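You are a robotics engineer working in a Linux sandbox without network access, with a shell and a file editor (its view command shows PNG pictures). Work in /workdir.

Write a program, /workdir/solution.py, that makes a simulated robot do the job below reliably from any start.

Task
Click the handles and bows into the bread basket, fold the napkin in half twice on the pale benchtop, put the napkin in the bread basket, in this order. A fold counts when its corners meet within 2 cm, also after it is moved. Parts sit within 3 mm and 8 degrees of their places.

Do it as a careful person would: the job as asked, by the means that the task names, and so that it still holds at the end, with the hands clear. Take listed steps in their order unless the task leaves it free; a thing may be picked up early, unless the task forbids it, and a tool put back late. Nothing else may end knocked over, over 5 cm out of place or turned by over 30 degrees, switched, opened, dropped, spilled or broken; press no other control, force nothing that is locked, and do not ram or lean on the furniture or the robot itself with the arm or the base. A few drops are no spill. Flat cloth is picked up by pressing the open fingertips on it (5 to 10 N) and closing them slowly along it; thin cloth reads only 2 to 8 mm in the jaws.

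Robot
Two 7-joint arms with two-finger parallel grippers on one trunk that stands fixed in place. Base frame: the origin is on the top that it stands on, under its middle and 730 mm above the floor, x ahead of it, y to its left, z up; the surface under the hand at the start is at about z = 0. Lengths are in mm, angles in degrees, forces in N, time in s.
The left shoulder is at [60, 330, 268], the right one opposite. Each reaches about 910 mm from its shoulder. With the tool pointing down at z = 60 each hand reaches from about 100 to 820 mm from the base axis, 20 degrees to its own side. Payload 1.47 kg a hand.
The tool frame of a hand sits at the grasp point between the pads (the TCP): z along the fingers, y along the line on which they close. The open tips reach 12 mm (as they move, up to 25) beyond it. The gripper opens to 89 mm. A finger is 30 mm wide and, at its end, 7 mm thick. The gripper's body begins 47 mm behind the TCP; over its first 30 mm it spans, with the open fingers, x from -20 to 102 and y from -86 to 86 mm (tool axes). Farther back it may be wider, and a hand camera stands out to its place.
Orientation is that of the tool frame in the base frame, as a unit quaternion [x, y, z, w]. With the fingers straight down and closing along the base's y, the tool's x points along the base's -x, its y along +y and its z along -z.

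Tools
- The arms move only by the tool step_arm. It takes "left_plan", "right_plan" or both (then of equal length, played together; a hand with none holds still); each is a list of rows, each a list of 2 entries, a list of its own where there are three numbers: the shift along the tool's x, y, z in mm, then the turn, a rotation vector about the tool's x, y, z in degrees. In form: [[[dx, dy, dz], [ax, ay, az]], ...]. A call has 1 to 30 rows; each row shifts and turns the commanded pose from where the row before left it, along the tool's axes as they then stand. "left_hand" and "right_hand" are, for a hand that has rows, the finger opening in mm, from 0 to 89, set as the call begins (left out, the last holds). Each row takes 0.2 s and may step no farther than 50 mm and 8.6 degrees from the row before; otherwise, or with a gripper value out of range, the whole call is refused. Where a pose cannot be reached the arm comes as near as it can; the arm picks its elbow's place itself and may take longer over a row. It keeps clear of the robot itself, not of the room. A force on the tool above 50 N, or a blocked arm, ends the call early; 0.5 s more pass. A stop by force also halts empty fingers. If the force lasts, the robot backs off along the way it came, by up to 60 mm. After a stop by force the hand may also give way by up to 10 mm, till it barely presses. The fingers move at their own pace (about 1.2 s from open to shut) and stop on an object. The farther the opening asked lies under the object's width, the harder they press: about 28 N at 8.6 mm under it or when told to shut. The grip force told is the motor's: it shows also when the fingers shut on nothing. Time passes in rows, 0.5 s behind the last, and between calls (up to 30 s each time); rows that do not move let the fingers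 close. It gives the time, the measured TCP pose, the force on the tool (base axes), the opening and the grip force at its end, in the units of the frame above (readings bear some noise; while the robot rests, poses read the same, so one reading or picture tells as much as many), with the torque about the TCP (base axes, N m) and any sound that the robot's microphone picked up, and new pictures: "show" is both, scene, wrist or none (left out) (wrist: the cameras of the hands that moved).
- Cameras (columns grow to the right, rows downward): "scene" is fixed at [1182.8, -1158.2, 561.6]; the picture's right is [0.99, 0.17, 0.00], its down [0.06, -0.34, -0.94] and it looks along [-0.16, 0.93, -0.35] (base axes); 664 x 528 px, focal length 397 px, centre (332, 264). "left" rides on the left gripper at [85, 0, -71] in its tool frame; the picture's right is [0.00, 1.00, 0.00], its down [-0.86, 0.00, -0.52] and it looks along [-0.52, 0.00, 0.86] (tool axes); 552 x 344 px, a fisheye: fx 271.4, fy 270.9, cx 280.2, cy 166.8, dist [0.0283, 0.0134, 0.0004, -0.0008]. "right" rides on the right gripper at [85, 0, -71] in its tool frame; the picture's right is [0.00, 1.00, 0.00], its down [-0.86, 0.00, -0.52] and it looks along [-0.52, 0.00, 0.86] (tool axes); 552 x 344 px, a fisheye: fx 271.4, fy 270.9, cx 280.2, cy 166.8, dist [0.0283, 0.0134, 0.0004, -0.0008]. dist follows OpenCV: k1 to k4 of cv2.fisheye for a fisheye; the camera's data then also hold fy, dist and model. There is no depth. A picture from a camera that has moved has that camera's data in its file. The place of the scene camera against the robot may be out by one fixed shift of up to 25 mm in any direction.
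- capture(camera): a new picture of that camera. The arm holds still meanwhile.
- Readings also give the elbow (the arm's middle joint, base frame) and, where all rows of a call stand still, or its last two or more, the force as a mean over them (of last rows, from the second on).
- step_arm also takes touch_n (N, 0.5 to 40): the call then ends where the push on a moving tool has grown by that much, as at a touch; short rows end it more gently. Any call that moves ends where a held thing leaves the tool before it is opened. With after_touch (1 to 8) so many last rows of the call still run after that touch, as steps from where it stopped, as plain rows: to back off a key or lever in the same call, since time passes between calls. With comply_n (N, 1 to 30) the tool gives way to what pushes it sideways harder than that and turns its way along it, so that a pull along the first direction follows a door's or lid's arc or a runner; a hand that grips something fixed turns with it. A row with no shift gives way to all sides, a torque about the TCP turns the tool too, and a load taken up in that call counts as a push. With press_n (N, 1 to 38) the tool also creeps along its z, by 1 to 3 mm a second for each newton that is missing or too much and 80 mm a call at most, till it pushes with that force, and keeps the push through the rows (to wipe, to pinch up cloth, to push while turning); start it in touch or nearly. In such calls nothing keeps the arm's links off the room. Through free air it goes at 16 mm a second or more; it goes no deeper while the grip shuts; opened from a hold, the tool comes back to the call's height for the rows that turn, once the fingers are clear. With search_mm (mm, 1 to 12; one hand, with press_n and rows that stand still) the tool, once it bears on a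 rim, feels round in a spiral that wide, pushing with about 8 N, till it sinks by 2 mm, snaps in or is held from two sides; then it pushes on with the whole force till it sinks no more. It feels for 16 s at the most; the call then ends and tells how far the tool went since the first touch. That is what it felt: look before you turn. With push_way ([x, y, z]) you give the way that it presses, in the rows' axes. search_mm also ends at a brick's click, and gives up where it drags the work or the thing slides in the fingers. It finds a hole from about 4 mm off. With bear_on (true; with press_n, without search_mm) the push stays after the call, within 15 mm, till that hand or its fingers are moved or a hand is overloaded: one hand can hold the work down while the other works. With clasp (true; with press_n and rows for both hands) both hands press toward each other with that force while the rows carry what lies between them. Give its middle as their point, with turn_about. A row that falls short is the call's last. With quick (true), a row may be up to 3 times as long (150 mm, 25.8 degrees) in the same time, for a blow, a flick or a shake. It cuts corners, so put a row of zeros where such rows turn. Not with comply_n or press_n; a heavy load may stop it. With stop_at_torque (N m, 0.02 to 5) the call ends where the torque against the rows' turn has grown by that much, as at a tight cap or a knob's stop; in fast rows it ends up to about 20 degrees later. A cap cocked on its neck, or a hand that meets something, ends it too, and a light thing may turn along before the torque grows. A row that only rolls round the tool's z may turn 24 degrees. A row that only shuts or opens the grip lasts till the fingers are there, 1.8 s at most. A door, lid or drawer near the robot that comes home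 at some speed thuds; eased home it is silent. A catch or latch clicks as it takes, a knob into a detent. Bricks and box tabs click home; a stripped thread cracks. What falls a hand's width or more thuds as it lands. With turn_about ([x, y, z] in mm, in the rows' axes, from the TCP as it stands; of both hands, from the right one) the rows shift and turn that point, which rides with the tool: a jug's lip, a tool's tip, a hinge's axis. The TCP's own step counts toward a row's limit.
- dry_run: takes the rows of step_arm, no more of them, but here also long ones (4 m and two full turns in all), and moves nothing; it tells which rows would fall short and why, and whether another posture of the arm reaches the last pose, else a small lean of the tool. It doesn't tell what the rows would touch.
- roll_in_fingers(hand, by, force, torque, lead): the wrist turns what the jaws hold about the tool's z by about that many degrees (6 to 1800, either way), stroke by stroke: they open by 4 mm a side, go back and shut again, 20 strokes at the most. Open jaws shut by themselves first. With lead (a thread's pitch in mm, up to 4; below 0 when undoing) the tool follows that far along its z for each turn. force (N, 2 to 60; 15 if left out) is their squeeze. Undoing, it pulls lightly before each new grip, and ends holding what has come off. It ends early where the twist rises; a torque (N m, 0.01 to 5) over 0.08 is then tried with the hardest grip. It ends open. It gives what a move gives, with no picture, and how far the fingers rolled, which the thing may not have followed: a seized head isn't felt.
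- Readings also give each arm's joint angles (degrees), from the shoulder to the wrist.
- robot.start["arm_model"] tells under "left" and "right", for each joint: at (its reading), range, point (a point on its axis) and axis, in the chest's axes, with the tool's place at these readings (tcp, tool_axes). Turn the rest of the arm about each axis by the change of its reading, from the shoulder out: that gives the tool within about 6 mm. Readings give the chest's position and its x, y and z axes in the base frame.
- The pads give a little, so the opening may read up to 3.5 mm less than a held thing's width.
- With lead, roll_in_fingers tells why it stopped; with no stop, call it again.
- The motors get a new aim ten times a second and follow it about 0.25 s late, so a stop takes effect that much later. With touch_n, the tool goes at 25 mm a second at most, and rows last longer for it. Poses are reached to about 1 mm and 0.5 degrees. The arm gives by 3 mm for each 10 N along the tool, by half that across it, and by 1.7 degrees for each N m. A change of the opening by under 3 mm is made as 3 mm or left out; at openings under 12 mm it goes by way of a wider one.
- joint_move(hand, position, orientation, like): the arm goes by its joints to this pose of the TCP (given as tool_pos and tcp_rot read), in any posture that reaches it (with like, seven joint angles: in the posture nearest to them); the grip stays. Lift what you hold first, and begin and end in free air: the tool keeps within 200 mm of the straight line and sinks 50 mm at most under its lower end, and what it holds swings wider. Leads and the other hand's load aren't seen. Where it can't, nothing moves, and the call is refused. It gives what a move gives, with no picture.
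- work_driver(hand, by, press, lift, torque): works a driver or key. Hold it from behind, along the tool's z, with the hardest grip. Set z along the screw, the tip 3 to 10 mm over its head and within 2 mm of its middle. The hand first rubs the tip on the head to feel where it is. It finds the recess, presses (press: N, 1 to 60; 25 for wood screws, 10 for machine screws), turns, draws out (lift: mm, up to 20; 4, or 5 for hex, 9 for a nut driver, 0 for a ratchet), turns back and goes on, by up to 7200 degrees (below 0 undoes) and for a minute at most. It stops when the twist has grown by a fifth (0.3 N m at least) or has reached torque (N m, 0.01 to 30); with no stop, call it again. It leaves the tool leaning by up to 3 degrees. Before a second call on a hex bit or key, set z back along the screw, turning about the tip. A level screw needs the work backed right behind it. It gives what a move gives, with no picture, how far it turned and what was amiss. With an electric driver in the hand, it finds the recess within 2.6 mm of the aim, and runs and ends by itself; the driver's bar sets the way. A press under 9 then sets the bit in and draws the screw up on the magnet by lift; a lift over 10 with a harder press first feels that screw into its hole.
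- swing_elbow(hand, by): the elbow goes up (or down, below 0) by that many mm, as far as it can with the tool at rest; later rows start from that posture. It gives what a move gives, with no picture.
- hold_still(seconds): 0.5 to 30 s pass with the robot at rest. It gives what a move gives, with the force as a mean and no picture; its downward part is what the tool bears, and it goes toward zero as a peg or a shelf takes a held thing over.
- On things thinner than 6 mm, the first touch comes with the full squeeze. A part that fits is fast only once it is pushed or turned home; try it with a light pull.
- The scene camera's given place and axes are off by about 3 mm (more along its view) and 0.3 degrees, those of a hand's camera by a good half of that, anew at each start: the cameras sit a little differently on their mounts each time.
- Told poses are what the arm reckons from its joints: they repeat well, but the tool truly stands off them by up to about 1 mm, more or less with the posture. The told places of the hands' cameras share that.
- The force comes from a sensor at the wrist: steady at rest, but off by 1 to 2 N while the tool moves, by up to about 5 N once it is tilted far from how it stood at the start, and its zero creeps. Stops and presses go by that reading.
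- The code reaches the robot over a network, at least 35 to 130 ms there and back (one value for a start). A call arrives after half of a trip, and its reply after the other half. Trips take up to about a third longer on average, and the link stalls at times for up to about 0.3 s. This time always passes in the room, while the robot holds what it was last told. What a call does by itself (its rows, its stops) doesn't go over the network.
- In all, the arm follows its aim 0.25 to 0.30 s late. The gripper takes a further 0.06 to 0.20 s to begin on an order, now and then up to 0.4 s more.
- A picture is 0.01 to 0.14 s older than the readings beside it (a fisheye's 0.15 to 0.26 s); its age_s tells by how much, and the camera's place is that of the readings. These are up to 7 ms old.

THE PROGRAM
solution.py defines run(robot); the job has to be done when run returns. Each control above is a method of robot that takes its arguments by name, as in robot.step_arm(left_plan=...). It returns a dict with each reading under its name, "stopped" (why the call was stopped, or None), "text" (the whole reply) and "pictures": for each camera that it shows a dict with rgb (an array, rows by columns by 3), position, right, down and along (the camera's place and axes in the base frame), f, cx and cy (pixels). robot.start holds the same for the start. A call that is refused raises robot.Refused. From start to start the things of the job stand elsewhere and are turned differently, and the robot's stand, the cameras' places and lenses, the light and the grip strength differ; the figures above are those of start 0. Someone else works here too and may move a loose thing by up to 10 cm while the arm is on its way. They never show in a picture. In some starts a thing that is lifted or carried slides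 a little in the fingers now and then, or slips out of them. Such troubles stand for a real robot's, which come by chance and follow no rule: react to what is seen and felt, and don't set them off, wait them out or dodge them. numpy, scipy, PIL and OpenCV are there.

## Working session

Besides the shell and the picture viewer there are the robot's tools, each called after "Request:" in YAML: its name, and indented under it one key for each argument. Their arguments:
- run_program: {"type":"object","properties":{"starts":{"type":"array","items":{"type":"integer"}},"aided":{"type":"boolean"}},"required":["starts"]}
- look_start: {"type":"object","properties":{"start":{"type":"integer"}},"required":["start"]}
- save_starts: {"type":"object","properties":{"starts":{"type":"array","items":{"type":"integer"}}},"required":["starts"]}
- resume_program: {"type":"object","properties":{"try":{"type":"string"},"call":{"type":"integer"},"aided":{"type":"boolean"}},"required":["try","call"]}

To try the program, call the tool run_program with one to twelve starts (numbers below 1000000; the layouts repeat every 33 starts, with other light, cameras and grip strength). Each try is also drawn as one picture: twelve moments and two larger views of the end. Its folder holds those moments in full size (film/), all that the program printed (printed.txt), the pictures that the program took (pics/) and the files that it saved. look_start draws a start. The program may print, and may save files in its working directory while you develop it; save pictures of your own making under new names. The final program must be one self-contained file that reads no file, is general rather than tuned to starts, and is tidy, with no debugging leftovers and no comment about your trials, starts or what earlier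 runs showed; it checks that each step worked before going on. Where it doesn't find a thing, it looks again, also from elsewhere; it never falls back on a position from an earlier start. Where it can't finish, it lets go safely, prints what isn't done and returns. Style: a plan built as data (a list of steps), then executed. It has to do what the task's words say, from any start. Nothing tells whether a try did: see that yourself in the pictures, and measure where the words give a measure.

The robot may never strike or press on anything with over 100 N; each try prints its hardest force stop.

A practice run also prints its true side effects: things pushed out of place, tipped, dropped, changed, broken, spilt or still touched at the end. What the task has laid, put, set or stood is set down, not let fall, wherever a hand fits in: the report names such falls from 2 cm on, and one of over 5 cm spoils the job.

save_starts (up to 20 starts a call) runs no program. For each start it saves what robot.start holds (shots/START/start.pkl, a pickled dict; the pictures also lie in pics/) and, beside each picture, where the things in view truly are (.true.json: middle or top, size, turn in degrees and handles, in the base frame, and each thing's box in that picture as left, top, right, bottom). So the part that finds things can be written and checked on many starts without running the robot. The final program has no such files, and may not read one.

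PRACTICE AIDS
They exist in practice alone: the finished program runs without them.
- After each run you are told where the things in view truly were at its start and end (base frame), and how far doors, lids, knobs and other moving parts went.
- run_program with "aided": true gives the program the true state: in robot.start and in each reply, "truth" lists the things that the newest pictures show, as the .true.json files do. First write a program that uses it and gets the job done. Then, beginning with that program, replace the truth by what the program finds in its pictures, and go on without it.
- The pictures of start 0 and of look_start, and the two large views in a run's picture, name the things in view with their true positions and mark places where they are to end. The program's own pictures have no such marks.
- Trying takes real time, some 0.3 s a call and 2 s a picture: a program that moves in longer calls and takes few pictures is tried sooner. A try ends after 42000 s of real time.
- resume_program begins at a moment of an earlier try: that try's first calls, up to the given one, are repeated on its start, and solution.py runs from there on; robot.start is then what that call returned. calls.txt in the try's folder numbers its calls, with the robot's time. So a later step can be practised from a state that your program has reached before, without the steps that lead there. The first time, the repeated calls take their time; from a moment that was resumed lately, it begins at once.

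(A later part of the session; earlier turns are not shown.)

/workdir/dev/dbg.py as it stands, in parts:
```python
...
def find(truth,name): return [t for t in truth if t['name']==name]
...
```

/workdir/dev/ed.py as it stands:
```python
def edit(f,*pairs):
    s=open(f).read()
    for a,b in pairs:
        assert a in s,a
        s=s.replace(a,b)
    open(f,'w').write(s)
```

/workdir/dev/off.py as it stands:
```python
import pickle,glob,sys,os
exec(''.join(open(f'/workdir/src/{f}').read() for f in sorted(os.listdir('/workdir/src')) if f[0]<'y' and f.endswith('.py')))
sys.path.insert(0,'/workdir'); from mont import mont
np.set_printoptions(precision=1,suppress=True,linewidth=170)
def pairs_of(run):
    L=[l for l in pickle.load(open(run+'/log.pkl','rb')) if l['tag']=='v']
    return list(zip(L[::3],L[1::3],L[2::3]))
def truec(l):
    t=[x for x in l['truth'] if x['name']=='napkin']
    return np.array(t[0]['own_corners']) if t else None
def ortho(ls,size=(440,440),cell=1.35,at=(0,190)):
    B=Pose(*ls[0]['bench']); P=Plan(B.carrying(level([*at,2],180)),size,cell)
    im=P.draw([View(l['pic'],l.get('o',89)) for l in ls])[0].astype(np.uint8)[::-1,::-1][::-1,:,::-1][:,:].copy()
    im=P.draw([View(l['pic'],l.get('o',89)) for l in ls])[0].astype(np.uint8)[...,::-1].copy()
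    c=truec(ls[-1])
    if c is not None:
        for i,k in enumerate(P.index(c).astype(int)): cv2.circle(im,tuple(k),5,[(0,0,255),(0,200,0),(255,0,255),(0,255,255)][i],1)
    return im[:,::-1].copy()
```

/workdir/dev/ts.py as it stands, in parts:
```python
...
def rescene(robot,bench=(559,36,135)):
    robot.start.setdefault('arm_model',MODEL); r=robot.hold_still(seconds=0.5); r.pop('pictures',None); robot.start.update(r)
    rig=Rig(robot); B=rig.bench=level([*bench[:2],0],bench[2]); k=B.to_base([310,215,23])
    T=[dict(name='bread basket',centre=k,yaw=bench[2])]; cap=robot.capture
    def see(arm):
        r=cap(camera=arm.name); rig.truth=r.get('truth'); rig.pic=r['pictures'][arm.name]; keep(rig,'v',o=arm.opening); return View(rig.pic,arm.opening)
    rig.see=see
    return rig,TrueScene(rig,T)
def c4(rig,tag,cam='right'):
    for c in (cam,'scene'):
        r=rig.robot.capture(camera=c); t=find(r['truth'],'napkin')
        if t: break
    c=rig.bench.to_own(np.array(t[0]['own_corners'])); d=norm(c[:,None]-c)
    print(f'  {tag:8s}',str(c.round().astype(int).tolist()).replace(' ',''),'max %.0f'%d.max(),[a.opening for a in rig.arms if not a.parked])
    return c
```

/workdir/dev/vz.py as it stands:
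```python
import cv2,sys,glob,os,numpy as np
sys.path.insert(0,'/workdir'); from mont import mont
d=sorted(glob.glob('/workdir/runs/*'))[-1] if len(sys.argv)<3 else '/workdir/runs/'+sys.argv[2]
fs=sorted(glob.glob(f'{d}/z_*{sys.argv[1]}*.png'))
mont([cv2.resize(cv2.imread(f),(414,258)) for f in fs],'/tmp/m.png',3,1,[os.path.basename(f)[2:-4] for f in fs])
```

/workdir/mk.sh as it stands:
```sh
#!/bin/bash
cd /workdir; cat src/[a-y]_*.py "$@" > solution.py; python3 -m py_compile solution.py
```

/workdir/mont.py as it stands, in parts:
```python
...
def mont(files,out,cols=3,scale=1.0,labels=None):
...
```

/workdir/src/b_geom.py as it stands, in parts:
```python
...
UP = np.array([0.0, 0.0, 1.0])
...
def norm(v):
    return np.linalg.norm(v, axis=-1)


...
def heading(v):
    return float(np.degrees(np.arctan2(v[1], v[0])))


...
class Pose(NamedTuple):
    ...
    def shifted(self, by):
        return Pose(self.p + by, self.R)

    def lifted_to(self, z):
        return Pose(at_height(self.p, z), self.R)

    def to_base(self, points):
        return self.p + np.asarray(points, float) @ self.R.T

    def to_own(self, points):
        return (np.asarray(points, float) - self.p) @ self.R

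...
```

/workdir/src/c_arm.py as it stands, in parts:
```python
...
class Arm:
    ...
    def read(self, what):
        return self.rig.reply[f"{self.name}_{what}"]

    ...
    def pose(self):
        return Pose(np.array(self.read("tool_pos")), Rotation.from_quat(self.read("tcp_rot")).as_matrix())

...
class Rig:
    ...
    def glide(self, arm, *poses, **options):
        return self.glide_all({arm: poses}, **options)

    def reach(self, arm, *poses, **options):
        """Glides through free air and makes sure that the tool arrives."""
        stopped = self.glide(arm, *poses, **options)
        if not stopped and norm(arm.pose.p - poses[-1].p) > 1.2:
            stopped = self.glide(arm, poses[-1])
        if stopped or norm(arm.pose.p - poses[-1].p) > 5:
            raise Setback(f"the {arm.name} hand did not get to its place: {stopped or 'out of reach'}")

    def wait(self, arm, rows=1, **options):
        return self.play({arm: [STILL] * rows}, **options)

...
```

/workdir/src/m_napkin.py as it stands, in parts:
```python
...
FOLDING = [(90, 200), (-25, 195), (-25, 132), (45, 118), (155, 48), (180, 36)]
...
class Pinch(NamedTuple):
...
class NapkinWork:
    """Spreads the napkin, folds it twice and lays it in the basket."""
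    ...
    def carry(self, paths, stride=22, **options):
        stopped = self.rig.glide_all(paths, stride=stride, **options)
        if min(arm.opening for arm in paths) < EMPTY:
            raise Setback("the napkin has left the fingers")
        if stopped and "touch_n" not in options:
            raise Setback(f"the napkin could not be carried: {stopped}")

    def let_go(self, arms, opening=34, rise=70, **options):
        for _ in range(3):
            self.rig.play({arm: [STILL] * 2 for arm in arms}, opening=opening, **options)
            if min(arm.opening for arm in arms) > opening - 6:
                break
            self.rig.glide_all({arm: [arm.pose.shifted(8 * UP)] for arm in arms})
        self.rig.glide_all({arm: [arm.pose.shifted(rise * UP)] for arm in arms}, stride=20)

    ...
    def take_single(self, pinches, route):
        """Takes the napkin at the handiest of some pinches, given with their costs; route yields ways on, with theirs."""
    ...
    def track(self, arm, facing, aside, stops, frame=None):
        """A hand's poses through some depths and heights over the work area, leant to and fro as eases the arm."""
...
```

```bash
cd /workdir; ls runs | tail -20; cat dev/h7.py; cat dev/h8.py
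```

```text
044_start13
045_start13
046_start13
047_start13
048_start13
049_start13
050_start13
051_start13
052_start13
053_start13
054_start13
055_start13
056_start13
057_start13
057_start14
057_start17
057_start18
057_start2
057_start20
057_start4
def shot(rig,tag,cams=('right','left')):
    for c in cams:
        r=rig.robot.capture(camera=c); cv2.imwrite(f'z_{tag}_{c}.png',r['pictures'][c]['rgb'][...,::-1])
def overview(rig,tag,at,arm):
    rig.look(rig.bench.to_base(at),260,(0,),[arm],SPOT_SIGHT-8); cv2.imwrite(f'z_{tag}_right.png',rig.pic['rgb'][...,::-1])
def tipat(p,R,w=0): return Pose(p-tip_depth(w)*R[:,2],R)
@guarded
def run(robot):
    rig,scene=rescene(robot); L,R=rig.arms; B=rig.bench; by=scene.yaw; N=NapkinWork(scene)
    c=c4(rig,'start'); a,b=c[:2].mean(0),c[2:].mean(0); t=heading(a-b); F=B.carrying(level(at_height(a,0),t))   # x out of the near end
    best=[]
    for s,fl,fr in itertools.product((1,-1),(90,-90),(90,-90)):
        ys={L:75-57*s,R:75+57*s}
        Rs={L:F.R@turn([TILT*s,0,0])@pointing(fl),R:F.R@turn([-TILT*s,0,0])@pointing(fr)}
        paths={k:[tipat(F.to_base([x,ys[k],z]),Rs[k]) for x,z in((-IN,4),(-140,110),(-270,10))] for k in(L,R)}
        best.append((rig.strain(paths),Rs,ys)); print(s,fl,fr,best[-1][0],[k.strain(*p) for k,p in paths.items()])
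    _,Rs,ys=cheapest(best)[0]
    at=lambda x,z,w=0,o=0:{k:tipat(F.to_base([x,ys[k]+o*np.sign(ys[k]-76),z+4]),Rs[k],w) for k in(L,R)}
    path=lambda *xs:{k:[at(*x)[k] for x in xs] for k in(L,R)}
    rig.travel(R,at(-IN,100,0,40)[R]); rig.travel(L,at(-IN,100,0,60)[L],alone=False)
    rig.glide_all(path((-IN,35,W)),opening=W); rig.glide_all(path((-IN,5,W)),stride=8)
    rig.play({k:[STILL]*5 for k in(L,R)},press_n=8); rig.play({k:[STILL]*2 for k in(L,R)},opening=0,press_n=8)
    rig.glide_all({k:[k.pose.shifted(8*UP)] for k in(L,R)}); c=c4(rig,'pinched'); shot(rig,'a')
    far=F.to_own(B.to_base(c[2:].mean(0)))[0]; end=far+IN+22; mid=(end-IN)/2; r=-IN-mid; print('far',far,'r',r)
    N.carry(path(*[(mid+r*np.cos(np.radians(g)),12+0.95*r*np.sin(np.radians(g))) for g in(20,45,70,90)]),stride=12); c4(rig,'top')
    N.carry(path(*[(mid+r*np.cos(np.radians(g)),Z+0.95*r*np.sin(np.radians(g))) for g in(110,135,160,180)]),stride=12); c4(rig,'down'); shot(rig,'b')
    rig.play({k:[STILL]*2 for k in(L,R)},opening=24); c4(rig,'open')
    for d in (20,40,60):
        rig.glide_all(path((end-d,Z)),stride=8); c4(rig,f'sweep{d}'); shot(rig,f'd{d}')
    rig.glide_all(path((end-60,150,0,40))); c4(rig,'up'); overview(rig,'e',[-75,110,0],R)
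W,IN,TILT,Z=50,30,15,7
@guarded
def run(robot):
    rig,scene=rescene(robot); N=NapkinWork(scene); c4(rig,'start'); top(N,'0')
    rehang(N,nose_pinch(N),True,130,'1')
    rehang(N,nose_pinch(N),True,130,'2')
```

```bash
cd /workdir && sed -n 108,125p runs/057_start17/calls.txt | cut -c1-160; grep -n "STEP\|NAP\|pinch" runs/057_start17/log.txt | tail -14; python3 - <<'E'
import pickle
L=pickle.load(open('runs/057_start17/log.pkl','rb'))
print([t for t in L[-1]['truth'] if t['name']=='napkin'])
E
cat > dev/i1.py <<'E'
def cq(rig,tag,arm):
    r=rig.robot.capture(camera=arm.name); t=find(r['truth'],'napkin')
    if not t: t=find(rig.robot.capture(camera='scene')['truth'],'napkin')
    c=rig.bench.to_own(np.array(t[0]['own_corners'])); d=norm(c[:,None]-c)
    print(f'  {tag:8s}',str(c.round().astype(int).tolist()).replace(' ',''),'max %.0f'%d.max(),arm.opening, rig.bench.to_own(arm.pose.p).round())
    cv2.imwrite(f'z_{len(SHOTS):02d}{tag}.png',r['pictures'][arm.name]['rgb'][...,::-1]); SHOTS.append(tag)
    return c
SHOTS=[]
def fold2(robot,W,F,steps=1,dv=0,full=True,bench=(520,230,90)):
    rig,scene=rescene(robot,bench=bench); N=NapkinWork(scene); B=rig.bench
    c=c4(rig,'start'); mid=B.to_base([c[:,0].mean(),c[:,1].mean()+76+dv,0]); a=c[np.argsort(c[:,0])]; yaw=scene.yaw+heading(a[2:].mean(0)-a[:2].mean(0))
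    def pinch(arm,pose,width):
        rig.reach(arm, pose.shifted(40 * UP), opening=width)
        rig.glide(arm, pose.shifted(-8 * UP), stride=5, touch_n=4)
        rig.wait(arm, 3, press_n=F)
        for o in np.linspace(width,0,steps+1)[1:]: rig.wait(arm, 2, opening=o if o>12 else 0, press_n=F)
        rig.glide(arm, arm.pose.shifted(8 * UP)); cq(rig,'pinched',arm)
    N.pinch=pinch
    def route(arm, pinch, pose):
        for facing, (cost, aside) in itertools.product((0, 180), enumerate((30, -20, 80))):
            yield cost / 2, [pose.lifted_to(FOLDING[0][1])] + N.track(arm, facing, aside, FOLDING)
    arm,on=N.take_single([(0,Pinch(mid,yaw+90,W))],route)
    N.carry({arm:on[:1]},stride=15); cq(rig,'lifted',arm)
    if not full: return
    N.carry({arm:on[1:4]},stride=15); rig.wait(arm,3); cq(rig,'edge',arm)
    N.carry({arm:on[4:]},stride=15); cq(rig,'laid',arm)
    N.let_go([arm]); cq(rig,'free',arm)
    return rig,N,arm
E
cat > dev/i2.py <<'E'
@guarded
def run(robot): fold2(robot,58,8)
E
./mk.sh dev/dbg.py dev/ts.py dev/i1.py dev/i2.py
```

```text
108 200.5 s capture
109 202.3 s step_arm
110 202.3 s capture
111 203.9 s joint_move
112 204.9 s step_arm
113 205.0 s capture
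114 206.8 s step_arm
115 206.9 s capture
116 211.5 s joint_move
117 211.6 s dry_run
118 213.2 s step_arm
119 215.8 s step_arm
120 217.0 s step_arm
121 222.8 s step_arm
122 223.8 s step_arm
123 230.4 s step_arm
124 232.6 s step_arm
125 233.8 s step_arm
4:  NAP t55 [[-52,229,1],[10,66,4],[102,176,5],[-100,341,5]] d[174,163,122,143,296,261] area 0.45 rect [330. 185.]
5:   bad pinch 0.3
6:   pinch l c2:35 [ 72. 192.] 2.1
10:  NAP t146 [[-164,47,1],[152,55,1],[113,323,1],[-156,338,1]] d[316,391,291,271,418,269] area 1.01 rect [312. 312.]
13:STEP fold the napkin in half 145.8
14:   pinch r c3:137 [-141.  202.] 2.1
15:   pinch l c2:113 [121. 211.] 2.1
17:  NAP t207 [[-153,39,5],[163,50,2],[163,51,1],[-148,44,3]] d[316,316,7,1,311,311] area 0.53 rect [316. 160.]
18:STEP fold it in half again 206.8
19:   pinch r c2:170 [  7. 120.] 4.8
20:  NAP t247 [[111,50,3],[91,51,3],[82,25,4],[101,49,4]] d[20,38,10,28,10,31] area 0.28 rect [159. 177.]
22:STEP lay it in the basket 246.8
23:   pinch l c1:139 [ 33. 177.] 9.6
24:  NAP t298 [[395,156,7],[386,126,6],[167,90,1],[317,89,1]] d[31,237,103,222,78,150] area 0.42 rect [178. 312.]
[{'name': 'napkin', 'centre': [354.0, 529.0, 22.0], 'corners': [[458.0, 526.0, 13.0], [285.0, 626.0, 7.0], [224.0, 616.0, 7.0], [430.0, 397.0, 1.0]], 'top_z': 57.0, 'own_corners': [[364.0, 625.0, 7.0], [394.0, 616.0, 6.0], [430.0, 397.0, 1.0], [431.0, 547.0, 1.0]], 'lies_open': 0.35}]
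```

Request:
resume_program:
  try: "057_start17"
  call: 115
  aided: true

```text
start 17: the program ran to its end; ended at 240 s after 21 calls; force stops 0; side effects: none; picture: runs/058_start17/film.png
truly, at the start (base frame, mm): rope handle middle [399.0, -200.0, 44.0], turned 99.0 degrees; rope handle middle [392.0, -151.0, 44.0], turned 99.0 degrees; twine bow middle [305.0, 10.0, 19.0], turned 176.0 degrees; twine bow middle [409.0, -37.0, 25.0], turned 99.0 degrees; twine bow middle [418.0, 35.0, 19.0], turned 180.0 degrees; napkin middle [253.0, 190.0, 14.0], its own corners [[396.0, 155.0, 1.0], [322.0, 159.0, 1.0], [102.0, 259.0, 1.0], [259.0, 126.0, 1.0]], 31% lying open; pale benchtop top [120.0, 230.0, 0.0], turned 90.0 degrees; bread basket top [305.0, 540.0, 5.0], turned 90.0 degrees; bread basket middle [305.0, 540.0, 23.0], turned 90.0 degrees; handle board middle [382.0, -92.0, 11.0], turned 99.0 degrees
truly, at the end (base frame, mm): rope handle middle [399.0, -200.0, 44.0], turned 99.0 degrees; rope handle middle [392.0, -151.0, 44.0], turned 99.0 degrees; twine bow middle [305.0, 10.0, 19.0], turned 176.0 degrees; twine bow middle [409.0, -37.0, 25.0], turned 99.0 degrees; twine bow middle [418.0, 35.0, 19.0], turned 180.0 degrees; napkin middle [399.0, 266.0, 7.0], its own corners [[473.0, 340.0, 7.0], [469.0, 325.0, 2.0], [493.0, 319.0, 4.0], [473.0, 331.0, 5.0]], 26% lying open; pale benchtop top [120.0, 230.0, 0.0], turned 90.0 degrees; bread basket top [305.0, 540.0, 5.0], turned 90.0 degrees; bread basket middle [305.0, 540.0, 23.0], turned 90.0 degrees; handle board middle [382.0, -92.0, 11.0], turned 99.0 degrees; dyed twine ball middle [-105.0, 795.0, 31.0], turned -50.0 degrees
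  start    [[-153,39,5],[163,50,2],[163,51,1],[-148,44,3]] max 316 [33.9, 0.0]
  pinched  [[-126,43,6],[138,49,4],[145,52,1],[-122,48,3]] max 271 3.3 [  7. 122.  29.]
  lifted   [[11,35,49],[27,52,44],[21,59,23],[8,48,45]] max 37 3.3 [  7. 122. 200.]
  edge     [[95,-23,-28],[91,-20,-28],[77,-26,-49],[89,-26,-29]] max 28 3.3 [ 31. -12. 129.]
  laid     [[110,47,7],[95,51,2],[89,27,4],[101,47,5]] max 29 3.3 [ 31. 180.  36.]
  free     [[110,47,7],[95,51,2],[89,27,4],[101,47,5]] max 29 34.5 [ 31. 180. 106.]
```

```bash
cd /workdir && cat > dev/i2.py <<'E'
@guarded
def run(robot): fold2(robot,58,18,full=False)
E
./mk.sh dev/dbg.py dev/ts.py dev/i1.py dev/i2.py; python3 dev/vz.py '' 058_start17
```

```text
(no output)
```

Request:
resume_program:
  try: "057_start17"
  call: 115
  aided: true

```text
start 17: the program ran to its end; ended at 227 s after 14 calls; force stops 0; side effects: bb cloth is still touched; picture: runs/059_start17/film.png
truly, at the start (base frame, mm): rope handle middle [399.0, -200.0, 44.0], turned 99.0 degrees; rope handle middle [392.0, -151.0, 44.0], turned 99.0 degrees; twine bow middle [305.0, 10.0, 19.0], turned 176.0 degrees; twine bow middle [409.0, -37.0, 25.0], turned 99.0 degrees; twine bow middle [418.0, 35.0, 19.0], turned 180.0 degrees; napkin middle [253.0, 190.0, 14.0], its own corners [[396.0, 155.0, 1.0], [322.0, 159.0, 1.0], [102.0, 259.0, 1.0], [259.0, 126.0, 1.0]], 31% lying open; pale benchtop top [120.0, 230.0, 0.0], turned 90.0 degrees; bread basket top [305.0, 540.0, 5.0], turned 90.0 degrees; bread basket middle [305.0, 540.0, 23.0], turned 90.0 degrees; handle board middle [382.0, -92.0, 11.0], turned 99.0 degrees
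truly, at the end (base frame, mm): rope handle middle [399.0, -200.0, 44.0], turned 99.0 degrees; rope handle middle [392.0, -151.0, 44.0], turned 99.0 degrees; twine bow middle [305.0, 10.0, 19.0], turned 176.0 degrees; twine bow middle [409.0, -37.0, 25.0], turned 99.0 degrees; twine bow middle [418.0, 35.0, 19.0], turned 180.0 degrees; napkin middle [397.0, 239.0, 73.0], its own corners [[466.0, 233.0, 29.0], [446.0, 258.0, 11.0], [427.0, 323.0, 5.0], [413.0, 155.0, 6.0]], 16% lying open; pale benchtop top [120.0, 230.0, 0.0], turned 90.0 degrees; bread basket top [305.0, 540.0, 5.0], turned 90.0 degrees; bread basket middle [305.0, 540.0, 23.0], turned 90.0 degrees; handle board middle [382.0, -92.0, 11.0], turned 99.0 degrees; dyed twine ball middle [-105.0, 795.0, 31.0], turned -50.0 degrees
  start    [[-153,39,5],[163,50,2],[163,51,1],[-148,44,3]] max 316 [33.9, 0.0]
  pinched  [[-127,39,4],[140,48,5],[152,50,1],[-122,44,3]] max 279 9.9 [  9. 120.  27.]
  lifted   [[3,54,29],[28,74,11],[93,93,5],[-75,107,6]] max 169 9.3 [  5. 122. 194.]
```

View /tmp/m.png

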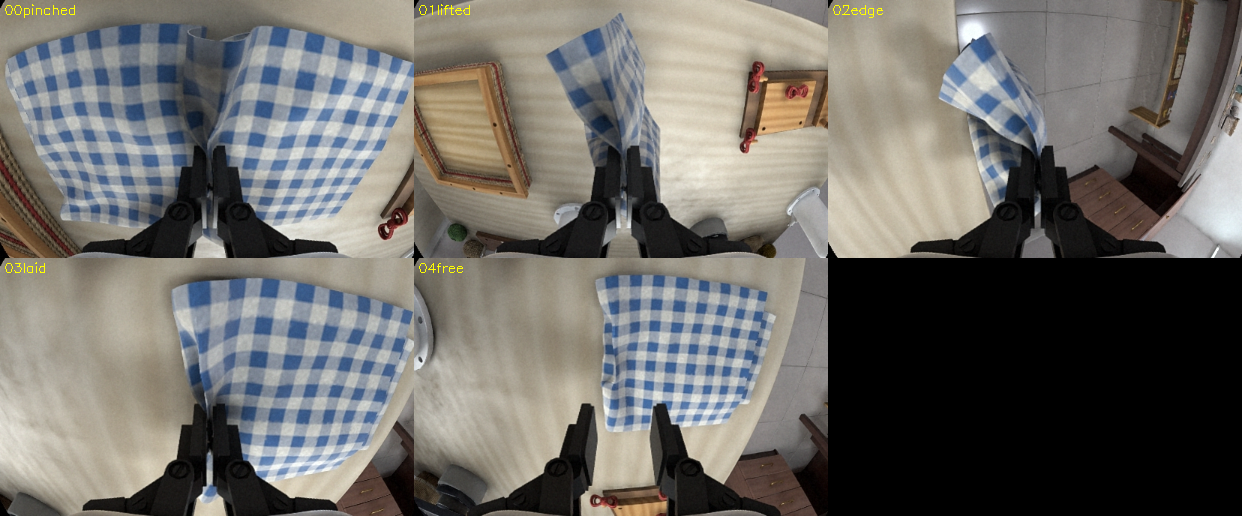

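```bash
cd /workdir && cat > dev/i2.py <<'E'
@guarded
def run(robot): fold2(robot,58,4,full=False)
E
./mk.sh dev/dbg.py dev/ts.py dev/i1.py dev/i2.py
```

```text
(no output)
```

Request:
resume_program:
  try: "057_start17"
  call: 115
  aided: true

```text
start 17: the program ran to its end; ended at 229 s after 13 calls; force stops 0; side effects: bb cloth is still touched; picture: runs/060_start17/film.png
truly, at the start (base frame, mm): rope handle middle [399.0, -200.0, 44.0], turned 99.0 degrees; rope handle middle [392.0, -151.0, 44.0], turned 99.0 degrees; twine bow middle [305.0, 10.0, 19.0], turned 176.0 degrees; twine bow middle [409.0, -37.0, 25.0], turned 99.0 degrees; twine bow middle [418.0, 35.0, 19.0], turned 180.0 degrees; napkin middle [253.0, 190.0, 14.0], its own corners [[396.0, 155.0, 1.0], [322.0, 159.0, 1.0], [102.0, 259.0, 1.0], [259.0, 126.0, 1.0]], 31% lying open; pale benchtop top [120.0, 230.0, 0.0], turned 90.0 degrees; bread basket top [305.0, 540.0, 5.0], turned 90.0 degrees; bread basket middle [305.0, 540.0, 23.0], turned 90.0 degrees; handle board middle [382.0, -92.0, 11.0], turned 99.0 degrees
truly, at the end (base frame, mm): rope handle middle [399.0, -200.0, 44.0], turned 99.0 degrees; rope handle middle [392.0, -151.0, 44.0], turned 99.0 degrees; twine bow middle [305.0, 10.0, 19.0], turned 176.0 degrees; twine bow middle [409.0, -37.0, 25.0], turned 99.0 degrees; twine bow middle [418.0, 35.0, 19.0], turned 180.0 degrees; napkin middle [406.0, 237.0, 111.0], its own corners [[470.0, 240.0, 41.0], [464.0, 256.0, 42.0], [458.0, 254.0, 20.0], [466.0, 240.0, 41.0]], 9% lying open; pale benchtop top [120.0, 230.0, 0.0], turned 90.0 degrees; bread basket top [305.0, 540.0, 5.0], turned 90.0 degrees; bread basket middle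 [305.0, 540.0, 23.0], turned 90.0 degrees; handle board middle [382.0, -92.0, 11.0], turned 99.0 degrees; dyed twine ball middle [-105.0, 795.0, 31.0], turned -50.0 degrees
  start    [[-153,39,5],[163,50,2],[163,51,1],[-148,44,3]] max 316 [33.9, 0.0]
  pinched  [[-126,38,6],[140,48,5],[147,50,1],[-122,43,4]] max 273 4.5 [  7. 122.  32.]
  lifted   [[10,49,41],[25,56,42],[23,62,20],[10,54,42]] max 28 4.5 [  6. 121. 201.]
```

```bash
cd /workdir && cat > dev/i2.py <<'E'
@guarded
def run(robot): fold2(robot,76,7,full=False)
E
./mk.sh dev/dbg.py dev/ts.py dev/i1.py dev/i2.py
```

```text
(no output)
```

Request:
resume_program:
  try: "057_start17"
  call: 115
  aided: true

```text
start 17: the program ran to its end; ended at 226 s after 13 calls; force stops 0; side effects: bb cloth is still touched; picture: runs/061_start17/film.png
truly, at the start (base frame, mm): rope handle middle [399.0, -200.0, 44.0], turned 99.0 degrees; rope handle middle [392.0, -151.0, 44.0], turned 99.0 degrees; twine bow middle [305.0, 10.0, 19.0], turned 176.0 degrees; twine bow middle [409.0, -37.0, 25.0], turned 99.0 degrees; twine bow middle [418.0, 35.0, 19.0], turned 180.0 degrees; napkin middle [253.0, 190.0, 14.0], its own corners [[396.0, 155.0, 1.0], [322.0, 159.0, 1.0], [102.0, 259.0, 1.0], [259.0, 126.0, 1.0]], 31% lying open; pale benchtop top [120.0, 230.0, 0.0], turned 90.0 degrees; bread basket top [305.0, 540.0, 5.0], turned 90.0 degrees; bread basket middle [305.0, 540.0, 23.0], turned 90.0 degrees; handle board middle [382.0, -92.0, 11.0], turned 99.0 degrees
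truly, at the end (base frame, mm): rope handle middle [399.0, -200.0, 44.0], turned 99.0 degrees; rope handle middle [392.0, -151.0, 44.0], turned 99.0 degrees; twine bow middle [305.0, 10.0, 19.0], turned 176.0 degrees; twine bow middle [409.0, -37.0, 25.0], turned 99.0 degrees; twine bow middle [418.0, 35.0, 19.0], turned 180.0 degrees; napkin middle [397.0, 235.0, 86.0], its own corners [[467.0, 235.0, 45.0], [454.0, 251.0, 37.0], [408.0, 314.0, 4.0], [384.0, 144.0, 6.0]], 14% lying open; pale benchtop top [120.0, 230.0, 0.0], turned 90.0 degrees; bread basket top [305.0, 540.0, 5.0], turned 90.0 degrees; bread basket middle [305.0, 540.0, 23.0], turned 90.0 degrees; handle board middle [382.0, -92.0, 11.0], turned 99.0 degrees; dyed twine ball middle [-105.0, 795.0, 31.0], turned -50.0 degrees
  start    [[-153,39,5],[163,50,2],[163,51,1],[-148,44,3]] max 316 [33.9, 0.0]
  pinched  [[-119,41,6],[138,47,3],[140,49,1],[-114,46,4]] max 259 8.1 [  7. 122.  30.]
  lifted   [[3,53,45],[22,66,37],[84,112,4],[-86,136,6]] max 172 8.1 [  7. 122. 200.]
```

```bash
cd /workdir && python3 - <<'E'
import cv2,sys,numpy as np
sys.path.insert(0,'/workdir'); from mont import mont
ims=[]
for r in ('058','059','060','061'):
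    im=cv2.imread(f'runs/{r}_start17/z_00pinched.png'); ims.append(cv2.resize(im[10:250,170:410],None,fx=2.5,fy=2.5,interpolation=cv2.INTER_CUBIC))
mont(ims,'/tmp/m.png',2,1,['58/8','58/18','58/4','76/7'])
E
```

```text
(no output)
```

View /tmp/m.png

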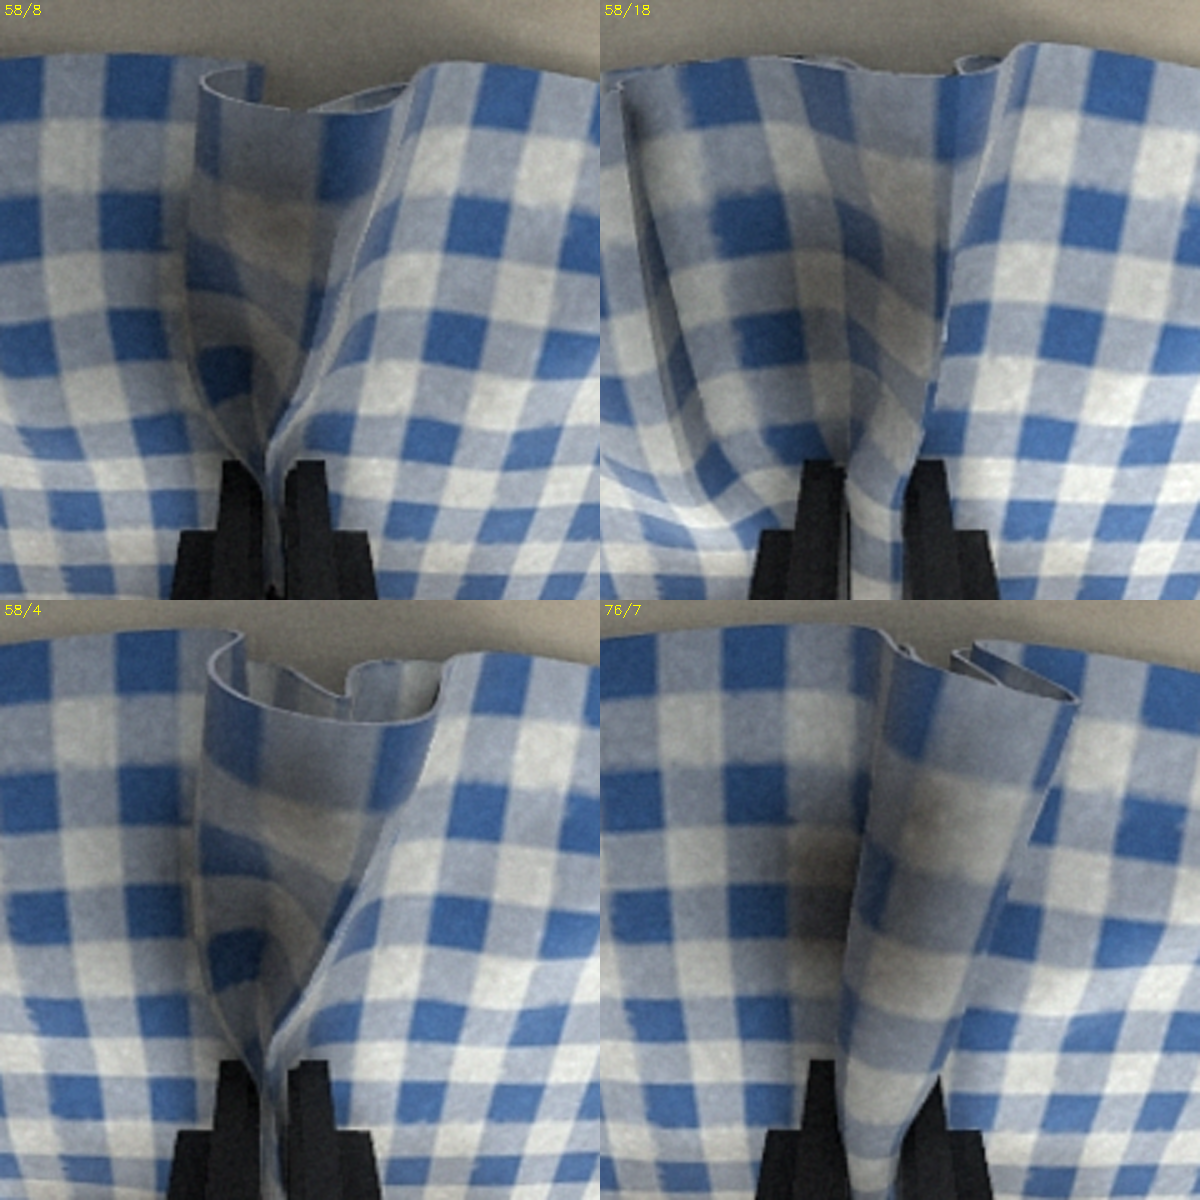

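```bash
cd /workdir && python3 - <<'E'
exec(open('dev/ed.py').read())
edit('dev/i1.py',("steps=1,dv=0,","steps=1,dv=0,du=0,"),("B.to_base([c[:,0].mean(),","B.to_base([c[:,0].mean()+du,"),("c=c4(rig,'start');","c=rig.bench.to_own(np.array(find(robot.capture(camera='scene')['truth'],'napkin')[0]['own_corners']));"))
E
cat > x2.sh <<'E'
#!/bin/bash
cd /workdir; printf '@guarded\ndef run(robot): %s\n' "$1" > dev/i2.py; ./mk.sh dev/dbg.py dev/ts.py dev/i1.py dev/i2.py; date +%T
E
chmod +x x2.sh; ./x2.sh "fold2(robot,58,7,du=8,full=False)"
```

```text
23:17:52
```

Request:
resume_program:
  try: "057_start17"
  call: 115
  aided: true

```text
start 17: the program ran to its end; ended at 227 s after 14 calls; force stops 0; side effects: bb cloth is still touched; picture: runs/062_start17/film.png
truly, at the start (base frame, mm): rope handle middle [399.0, -200.0, 44.0], turned 99.0 degrees; rope handle middle [392.0, -151.0, 44.0], turned 99.0 degrees; twine bow middle [305.0, 10.0, 19.0], turned 176.0 degrees; twine bow middle [409.0, -37.0, 25.0], turned 99.0 degrees; twine bow middle [418.0, 35.0, 19.0], turned 180.0 degrees; napkin middle [253.0, 190.0, 14.0], its own corners [[396.0, 155.0, 1.0], [322.0, 159.0, 1.0], [102.0, 259.0, 1.0], [259.0, 126.0, 1.0]], 31% lying open; pale benchtop top [120.0, 230.0, 0.0], turned 90.0 degrees; bread basket top [305.0, 540.0, 5.0], turned 90.0 degrees; bread basket middle [305.0, 540.0, 23.0], turned 90.0 degrees; handle board middle [382.0, -92.0, 11.0], turned 99.0 degrees
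truly, at the end (base frame, mm): rope handle middle [399.0, -200.0, 44.0], turned 99.0 degrees; rope handle middle [392.0, -151.0, 44.0], turned 99.0 degrees; twine bow middle [305.0, 10.0, 19.0], turned 176.0 degrees; twine bow middle [409.0, -37.0, 25.0], turned 99.0 degrees; twine bow middle [418.0, 35.0, 19.0], turned 180.0 degrees; napkin middle [399.0, 245.0, 81.0], its own corners [[467.0, 232.0, 27.0], [461.0, 281.0, 41.0], [426.0, 324.0, 5.0], [405.0, 167.0, 6.0]], 16% lying open; pale benchtop top [120.0, 230.0, 0.0], turned 90.0 degrees; bread basket top [305.0, 540.0, 5.0], turned 90.0 degrees; bread basket middle [305.0, 540.0, 23.0], turned 90.0 degrees; handle board middle [382.0, -92.0, 11.0], turned 99.0 degrees; dyed twine ball middle [-105.0, 795.0, 31.0], turned -50.0 degrees
  pinched  [[-131,40,4],[148,52,3],[152,54,1],[-126,45,2]] max 283 9.9 [ 14. 122.  29.]
  lifted   [[3,52,27],[51,59,41],[94,94,5],[-63,115,6]] max 158 9.9 [ 14. 122. 201.]
```

```bash
cd /workdir && ./x2.sh "fold2(robot,46,7,full=False)"
```

```text
23:19:26
```

Request:
resume_program:
  try: "057_start17"
  call: 115
  aided: true

```text
start 17: the program ran to its end; ended at 230 s after 14 calls; force stops 0; side effects: bb cloth is still touched; picture: runs/063_start17/film.png
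truly, at the start (base frame, mm): rope handle middle [399.0, -200.0, 44.0], turned 99.0 degrees; rope handle middle [392.0, -151.0, 44.0], turned 99.0 degrees; twine bow middle [305.0, 10.0, 19.0], turned 176.0 degrees; twine bow middle [409.0, -37.0, 25.0], turned 99.0 degrees; twine bow middle [418.0, 35.0, 19.0], turned 180.0 degrees; napkin middle [253.0, 190.0, 14.0], its own corners [[396.0, 155.0, 1.0], [322.0, 159.0, 1.0], [102.0, 259.0, 1.0], [259.0, 126.0, 1.0]], 31% lying open; pale benchtop top [120.0, 230.0, 0.0], turned 90.0 degrees; bread basket top [305.0, 540.0, 5.0], turned 90.0 degrees; bread basket middle [305.0, 540.0, 23.0], turned 90.0 degrees; handle board middle [382.0, -92.0, 11.0], turned 99.0 degrees
truly, at the end (base frame, mm): rope handle middle [399.0, -200.0, 44.0], turned 99.0 degrees; rope handle middle [392.0, -151.0, 44.0], turned 99.0 degrees; twine bow middle [305.0, 10.0, 19.0], turned 176.0 degrees; twine bow middle [409.0, -37.0, 25.0], turned 99.0 degrees; twine bow middle [418.0, 35.0, 19.0], turned 180.0 degrees; napkin middle [394.0, 236.0, 108.0], its own corners [[463.0, 224.0, 39.0], [461.0, 253.0, 31.0], [435.0, 257.0, 7.0], [423.0, 216.0, 20.0]], 10% lying open; pale benchtop top [120.0, 230.0, 0.0], turned 90.0 degrees; bread basket top [305.0, 540.0, 5.0], turned 90.0 degrees; bread basket middle [305.0, 540.0, 23.0], turned 90.0 degrees; handle board middle [382.0, -92.0, 11.0], turned 99.0 degrees; dyed twine ball middle [-105.0, 795.0, 31.0], turned -50.0 degrees
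  pinched  [[-127,42,6],[150,52,4],[156,54,1],[-124,47,3]] max 283 2.1 [  6. 122.  29.]
  lifted   [[-7,57,39],[23,59,31],[26,85,7],[-15,97,20]] max 55 2.1 [  7. 122. 200.]
```

```bash
cd /workdir && ./x2.sh "fold2(robot,58,7,du=-8,full=False)"
```

```text
23:21:39
```

Request:
resume_program:
  try: "057_start17"
  call: 115
  aided: true

```text
start 17: the program ran to its end; ended at 226 s after 13 calls; force stops 0; side effects: bb cloth is still touched; picture: runs/064_start17/film.png
truly, at the start (base frame, mm): rope handle middle [399.0, -200.0, 44.0], turned 99.0 degrees; rope handle middle [392.0, -151.0, 44.0], turned 99.0 degrees; twine bow middle [305.0, 10.0, 19.0], turned 176.0 degrees; twine bow middle [409.0, -37.0, 25.0], turned 99.0 degrees; twine bow middle [418.0, 35.0, 19.0], turned 180.0 degrees; napkin middle [253.0, 190.0, 14.0], its own corners [[396.0, 155.0, 1.0], [322.0, 159.0, 1.0], [102.0, 259.0, 1.0], [259.0, 126.0, 1.0]], 31% lying open; pale benchtop top [120.0, 230.0, 0.0], turned 90.0 degrees; bread basket top [305.0, 540.0, 5.0], turned 90.0 degrees; bread basket middle [305.0, 540.0, 23.0], turned 90.0 degrees; handle board middle [382.0, -92.0, 11.0], turned 99.0 degrees
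truly, at the end (base frame, mm): rope handle middle [399.0, -200.0, 44.0], turned 99.0 degrees; rope handle middle [392.0, -151.0, 44.0], turned 99.0 degrees; twine bow middle [305.0, 10.0, 19.0], turned 176.0 degrees; twine bow middle [409.0, -37.0, 25.0], turned 99.0 degrees; twine bow middle [418.0, 35.0, 19.0], turned 180.0 degrees; napkin middle [409.0, 232.0, 119.0], its own corners [[479.0, 196.0, 62.0], [466.0, 236.0, 41.0], [471.0, 218.0, 44.0], [464.0, 209.0, 60.0]], 9% lying open; pale benchtop top [120.0, 230.0, 0.0], turned 90.0 degrees; bread basket top [305.0, 540.0, 5.0], turned 90.0 degrees; bread basket middle [305.0, 540.0, 23.0], turned 90.0 degrees; handle board middle [382.0, -92.0, 11.0], turned 99.0 degrees; dyed twine ball middle [-105.0, 795.0, 31.0], turned -50.0 degrees
  pinched  [[-116,31,3],[142,49,4],[147,50,1],[-111,36,2]] max 264 2.7 [ -1. 122.  30.]
  lifted   [[-35,41,62],[5,54,41],[-13,49,44],[-22,56,60]] max 47 2.7 [ -1. 122. 200.]
```

```bash
cd /workdir && grep -h "NAP" runs/057_*/log.txt | grep -v "area 0.[1-4]" | cut -c1-150 | tail -22; cat > /tmp/a.py <<'E'
exec(open('/workdir/dev/off.py').read())
ims=[]
for n,t in ((17,207),(4,None),(20,None)):
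    L=pickle.load(open(f'/workdir/runs/057_start{n}/log.pkl','rb'))
    for i,l in enumerate(L[:-1]):
        c=truec(l)
        if c is None: continue
        d=np.sort(norm(c[:,None]-c)[np.triu_indices(4,1)])
        if d[1]<25 and d[2]>280:
            B=Pose(*l['bench']); m=B.to_own(c).mean(0)
            ims.append(ortho(L[i:i+2],(360,200),0.45,(m[0],m[1]+78))); print(n,[x for x in l['truth'] if x['name']=='napkin'][0]['top_z']); break
cv2.imwrite('/tmp/m.png',np.vstack(ims))
E
python3 /tmp/a.py
```

```text
  NAP t314 [[-166,33,1],[142,23,1],[161,315,13],[-146,292,6]] d[308,432,260,293,394,309] area 0.96 rect [314. 294.]
  NAP t395 [[-148,52,1],[161,38,1],[188,51,1],[-124,24,1]] d[310,337,37,30,286,314] area 0.55 rect [330. 165.]
  NAP t146 [[-164,47,1],[152,55,1],[113,323,1],[-156,338,1]] d[316,391,291,271,418,269] area 1.01 rect [312. 312.]
  NAP t207 [[-153,39,5],[163,50,2],[163,51,1],[-148,44,3]] d[316,316,7,1,311,311] area 0.53 rect [316. 160.]
  NAP t309 [[41,206,14],[-2,-20,25],[32,192,2],[131,339,19]] d[230,21,161,216,383,178] area 0.56 rect [185. 372.]
  NAP t371 [[-62,214,8],[-167,166,25],[53,51,5],[157,312,4]] d[117,200,240,249,356,281] area 0.69 rect [273. 286.]
  NAP t572 [[75,33,9],[160,319,13],[-86,410,10],[-180,157,3]] d[298,410,284,262,377,270] area 0.88 rect [289. 304.]
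  NAP t676 [[141,361,1],[-106,273,3],[-222,210,25],[36,93,12]] d[262,394,288,134,229,284] area 0.63 rect [318. 253.]
  NAP t719 [[-45,198,12],[-18,-5,15],[84,217,1],[110,331,32]] d[205,131,205,245,360,121] area 0.51 rect [184. 365.]
  NAP t824 [[149,29,2],[-162,43,1],[-156,292,9],[138,294,21]] d[311,403,266,249,392,294] area 0.94 rect [315. 286.]
  NAP t132 [[10,75,4],[173,223,9],[23,149,1],[-132,330,1]] d[220,76,292,167,323,239] area 0.51 rect [289. 238.]
  NAP t239 [[-115,344,4],[131,275,1],[195,51,6],[93,300,1]] d[256,427,212,233,46,270] area 0.55 rect [181. 395.]
  NAP t345 [[-137,86,4],[135,118,1],[115,297,1],[-97,337,1]] d[274,328,254,180,319,215] area 0.75 rect [301. 275.]
  NAP t570 [[118,372,1],[161,99,1],[-120,25,1],[-145,331,1]] d[276,421,266,290,384,308] area 0.97 rect [307. 308.]
  NAP t791 [[163,266,1],[7,119,1],[-148,336,1],[71,218,6]] d[214,318,103,267,119,249] area 0.52 rect [327. 207.]
  NAP t124 [[152,350,1],[-11,132,4],[-174,207,1],[-78,162,2]] d[272,356,297,179,73,106] area 0.50 rect [352. 198.]
  NAP t574 [[-140,26,1],[-111,302,1],[152,342,3],[164,40,3]] d[278,430,304,266,380,302] area 0.93 rect [303. 307.]
  NAP not in truth area 0.51 rect [316. 164.]
  NAP t116 [[-141,218,1],[-36,101,1],[131,339,1],[-78,310,1]] d[157,298,112,291,213,211] area 0.50 rect [240. 275.]
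  NAP t221 [[25,61,1],[149,336,1],[-62,189,1],[-210,236,2]] d[302,155,293,257,373,155] area 0.67 rect [295. 293.]
  NAP t292 [[145,273,5],[146,30,3],[-164,36,3],[-152,296,22]] d[243,389,298,310,400,261] area 0.91 rect [313. 283.]
  NAP t360 [[158,41,1],[150,38,7],[-161,46,7],[-157,36,1]] d[10,319,315,311,307,12] area 0.53 rect [315. 160.]
17 11.0
4 21.0
```

View /tmp/m.png

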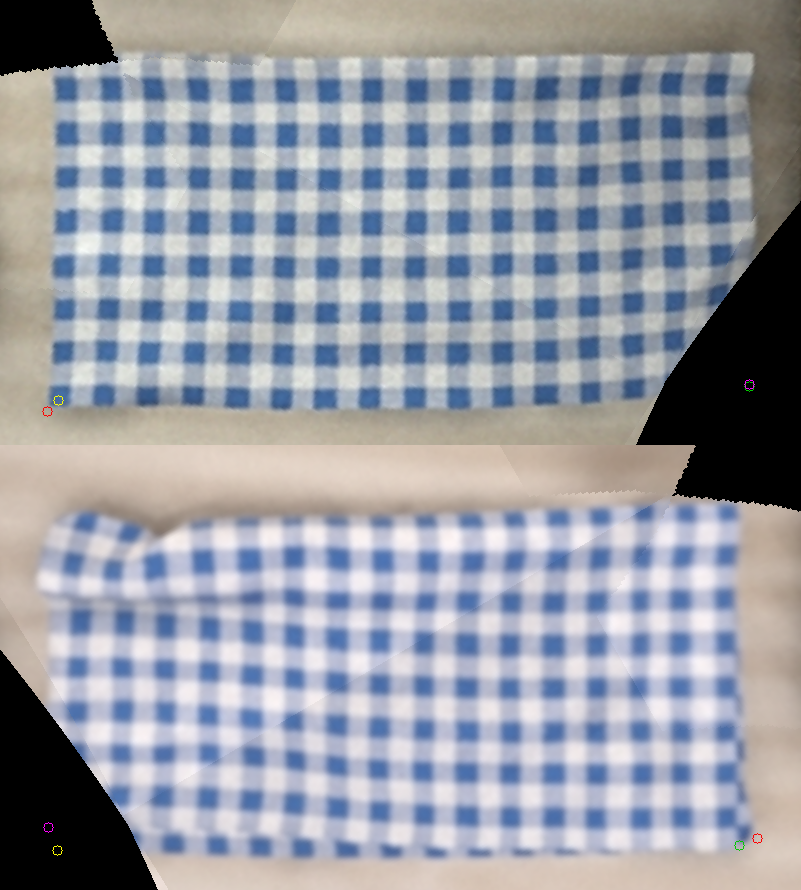

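```bash
cd /workdir && python3 - <<'E'
exec(open('dev/ed.py').read())
edit('dev/i1.py',("steps=1,dv=0,","steps=1,pre=(),dv=0,"),
("        rig.reach(arm, pose.shifted(40 * UP), opening=width)\n        rig.glide(arm, pose.shifted(-8 * UP), stride=5, touch_n=4)",
"""        rig.reach(arm, pose.shifted(40 * UP), opening=pre[0][0] if pre else width)
        for k,(a,b) in enumerate(pre):
            rig.glide(arm, pose.shifted(-8 * UP), stride=5, touch_n=4); rig.wait(arm, 3, press_n=F); rig.wait(arm, 2, opening=b, press_n=F)
            rig.glide(arm, arm.pose.shifted(9 * UP)); rig.wait(arm,1,opening=pre[k+1][0] if k+1<len(pre) else width); cq(rig,'pre',arm)
        rig.glide(arm, pose.shifted(-8 * UP), stride=5, touch_n=4)"""))
E
./x2.sh "fold2(robot,50,7,pre=[(32,13)],full=False)"
```

```text
23:25:28
```

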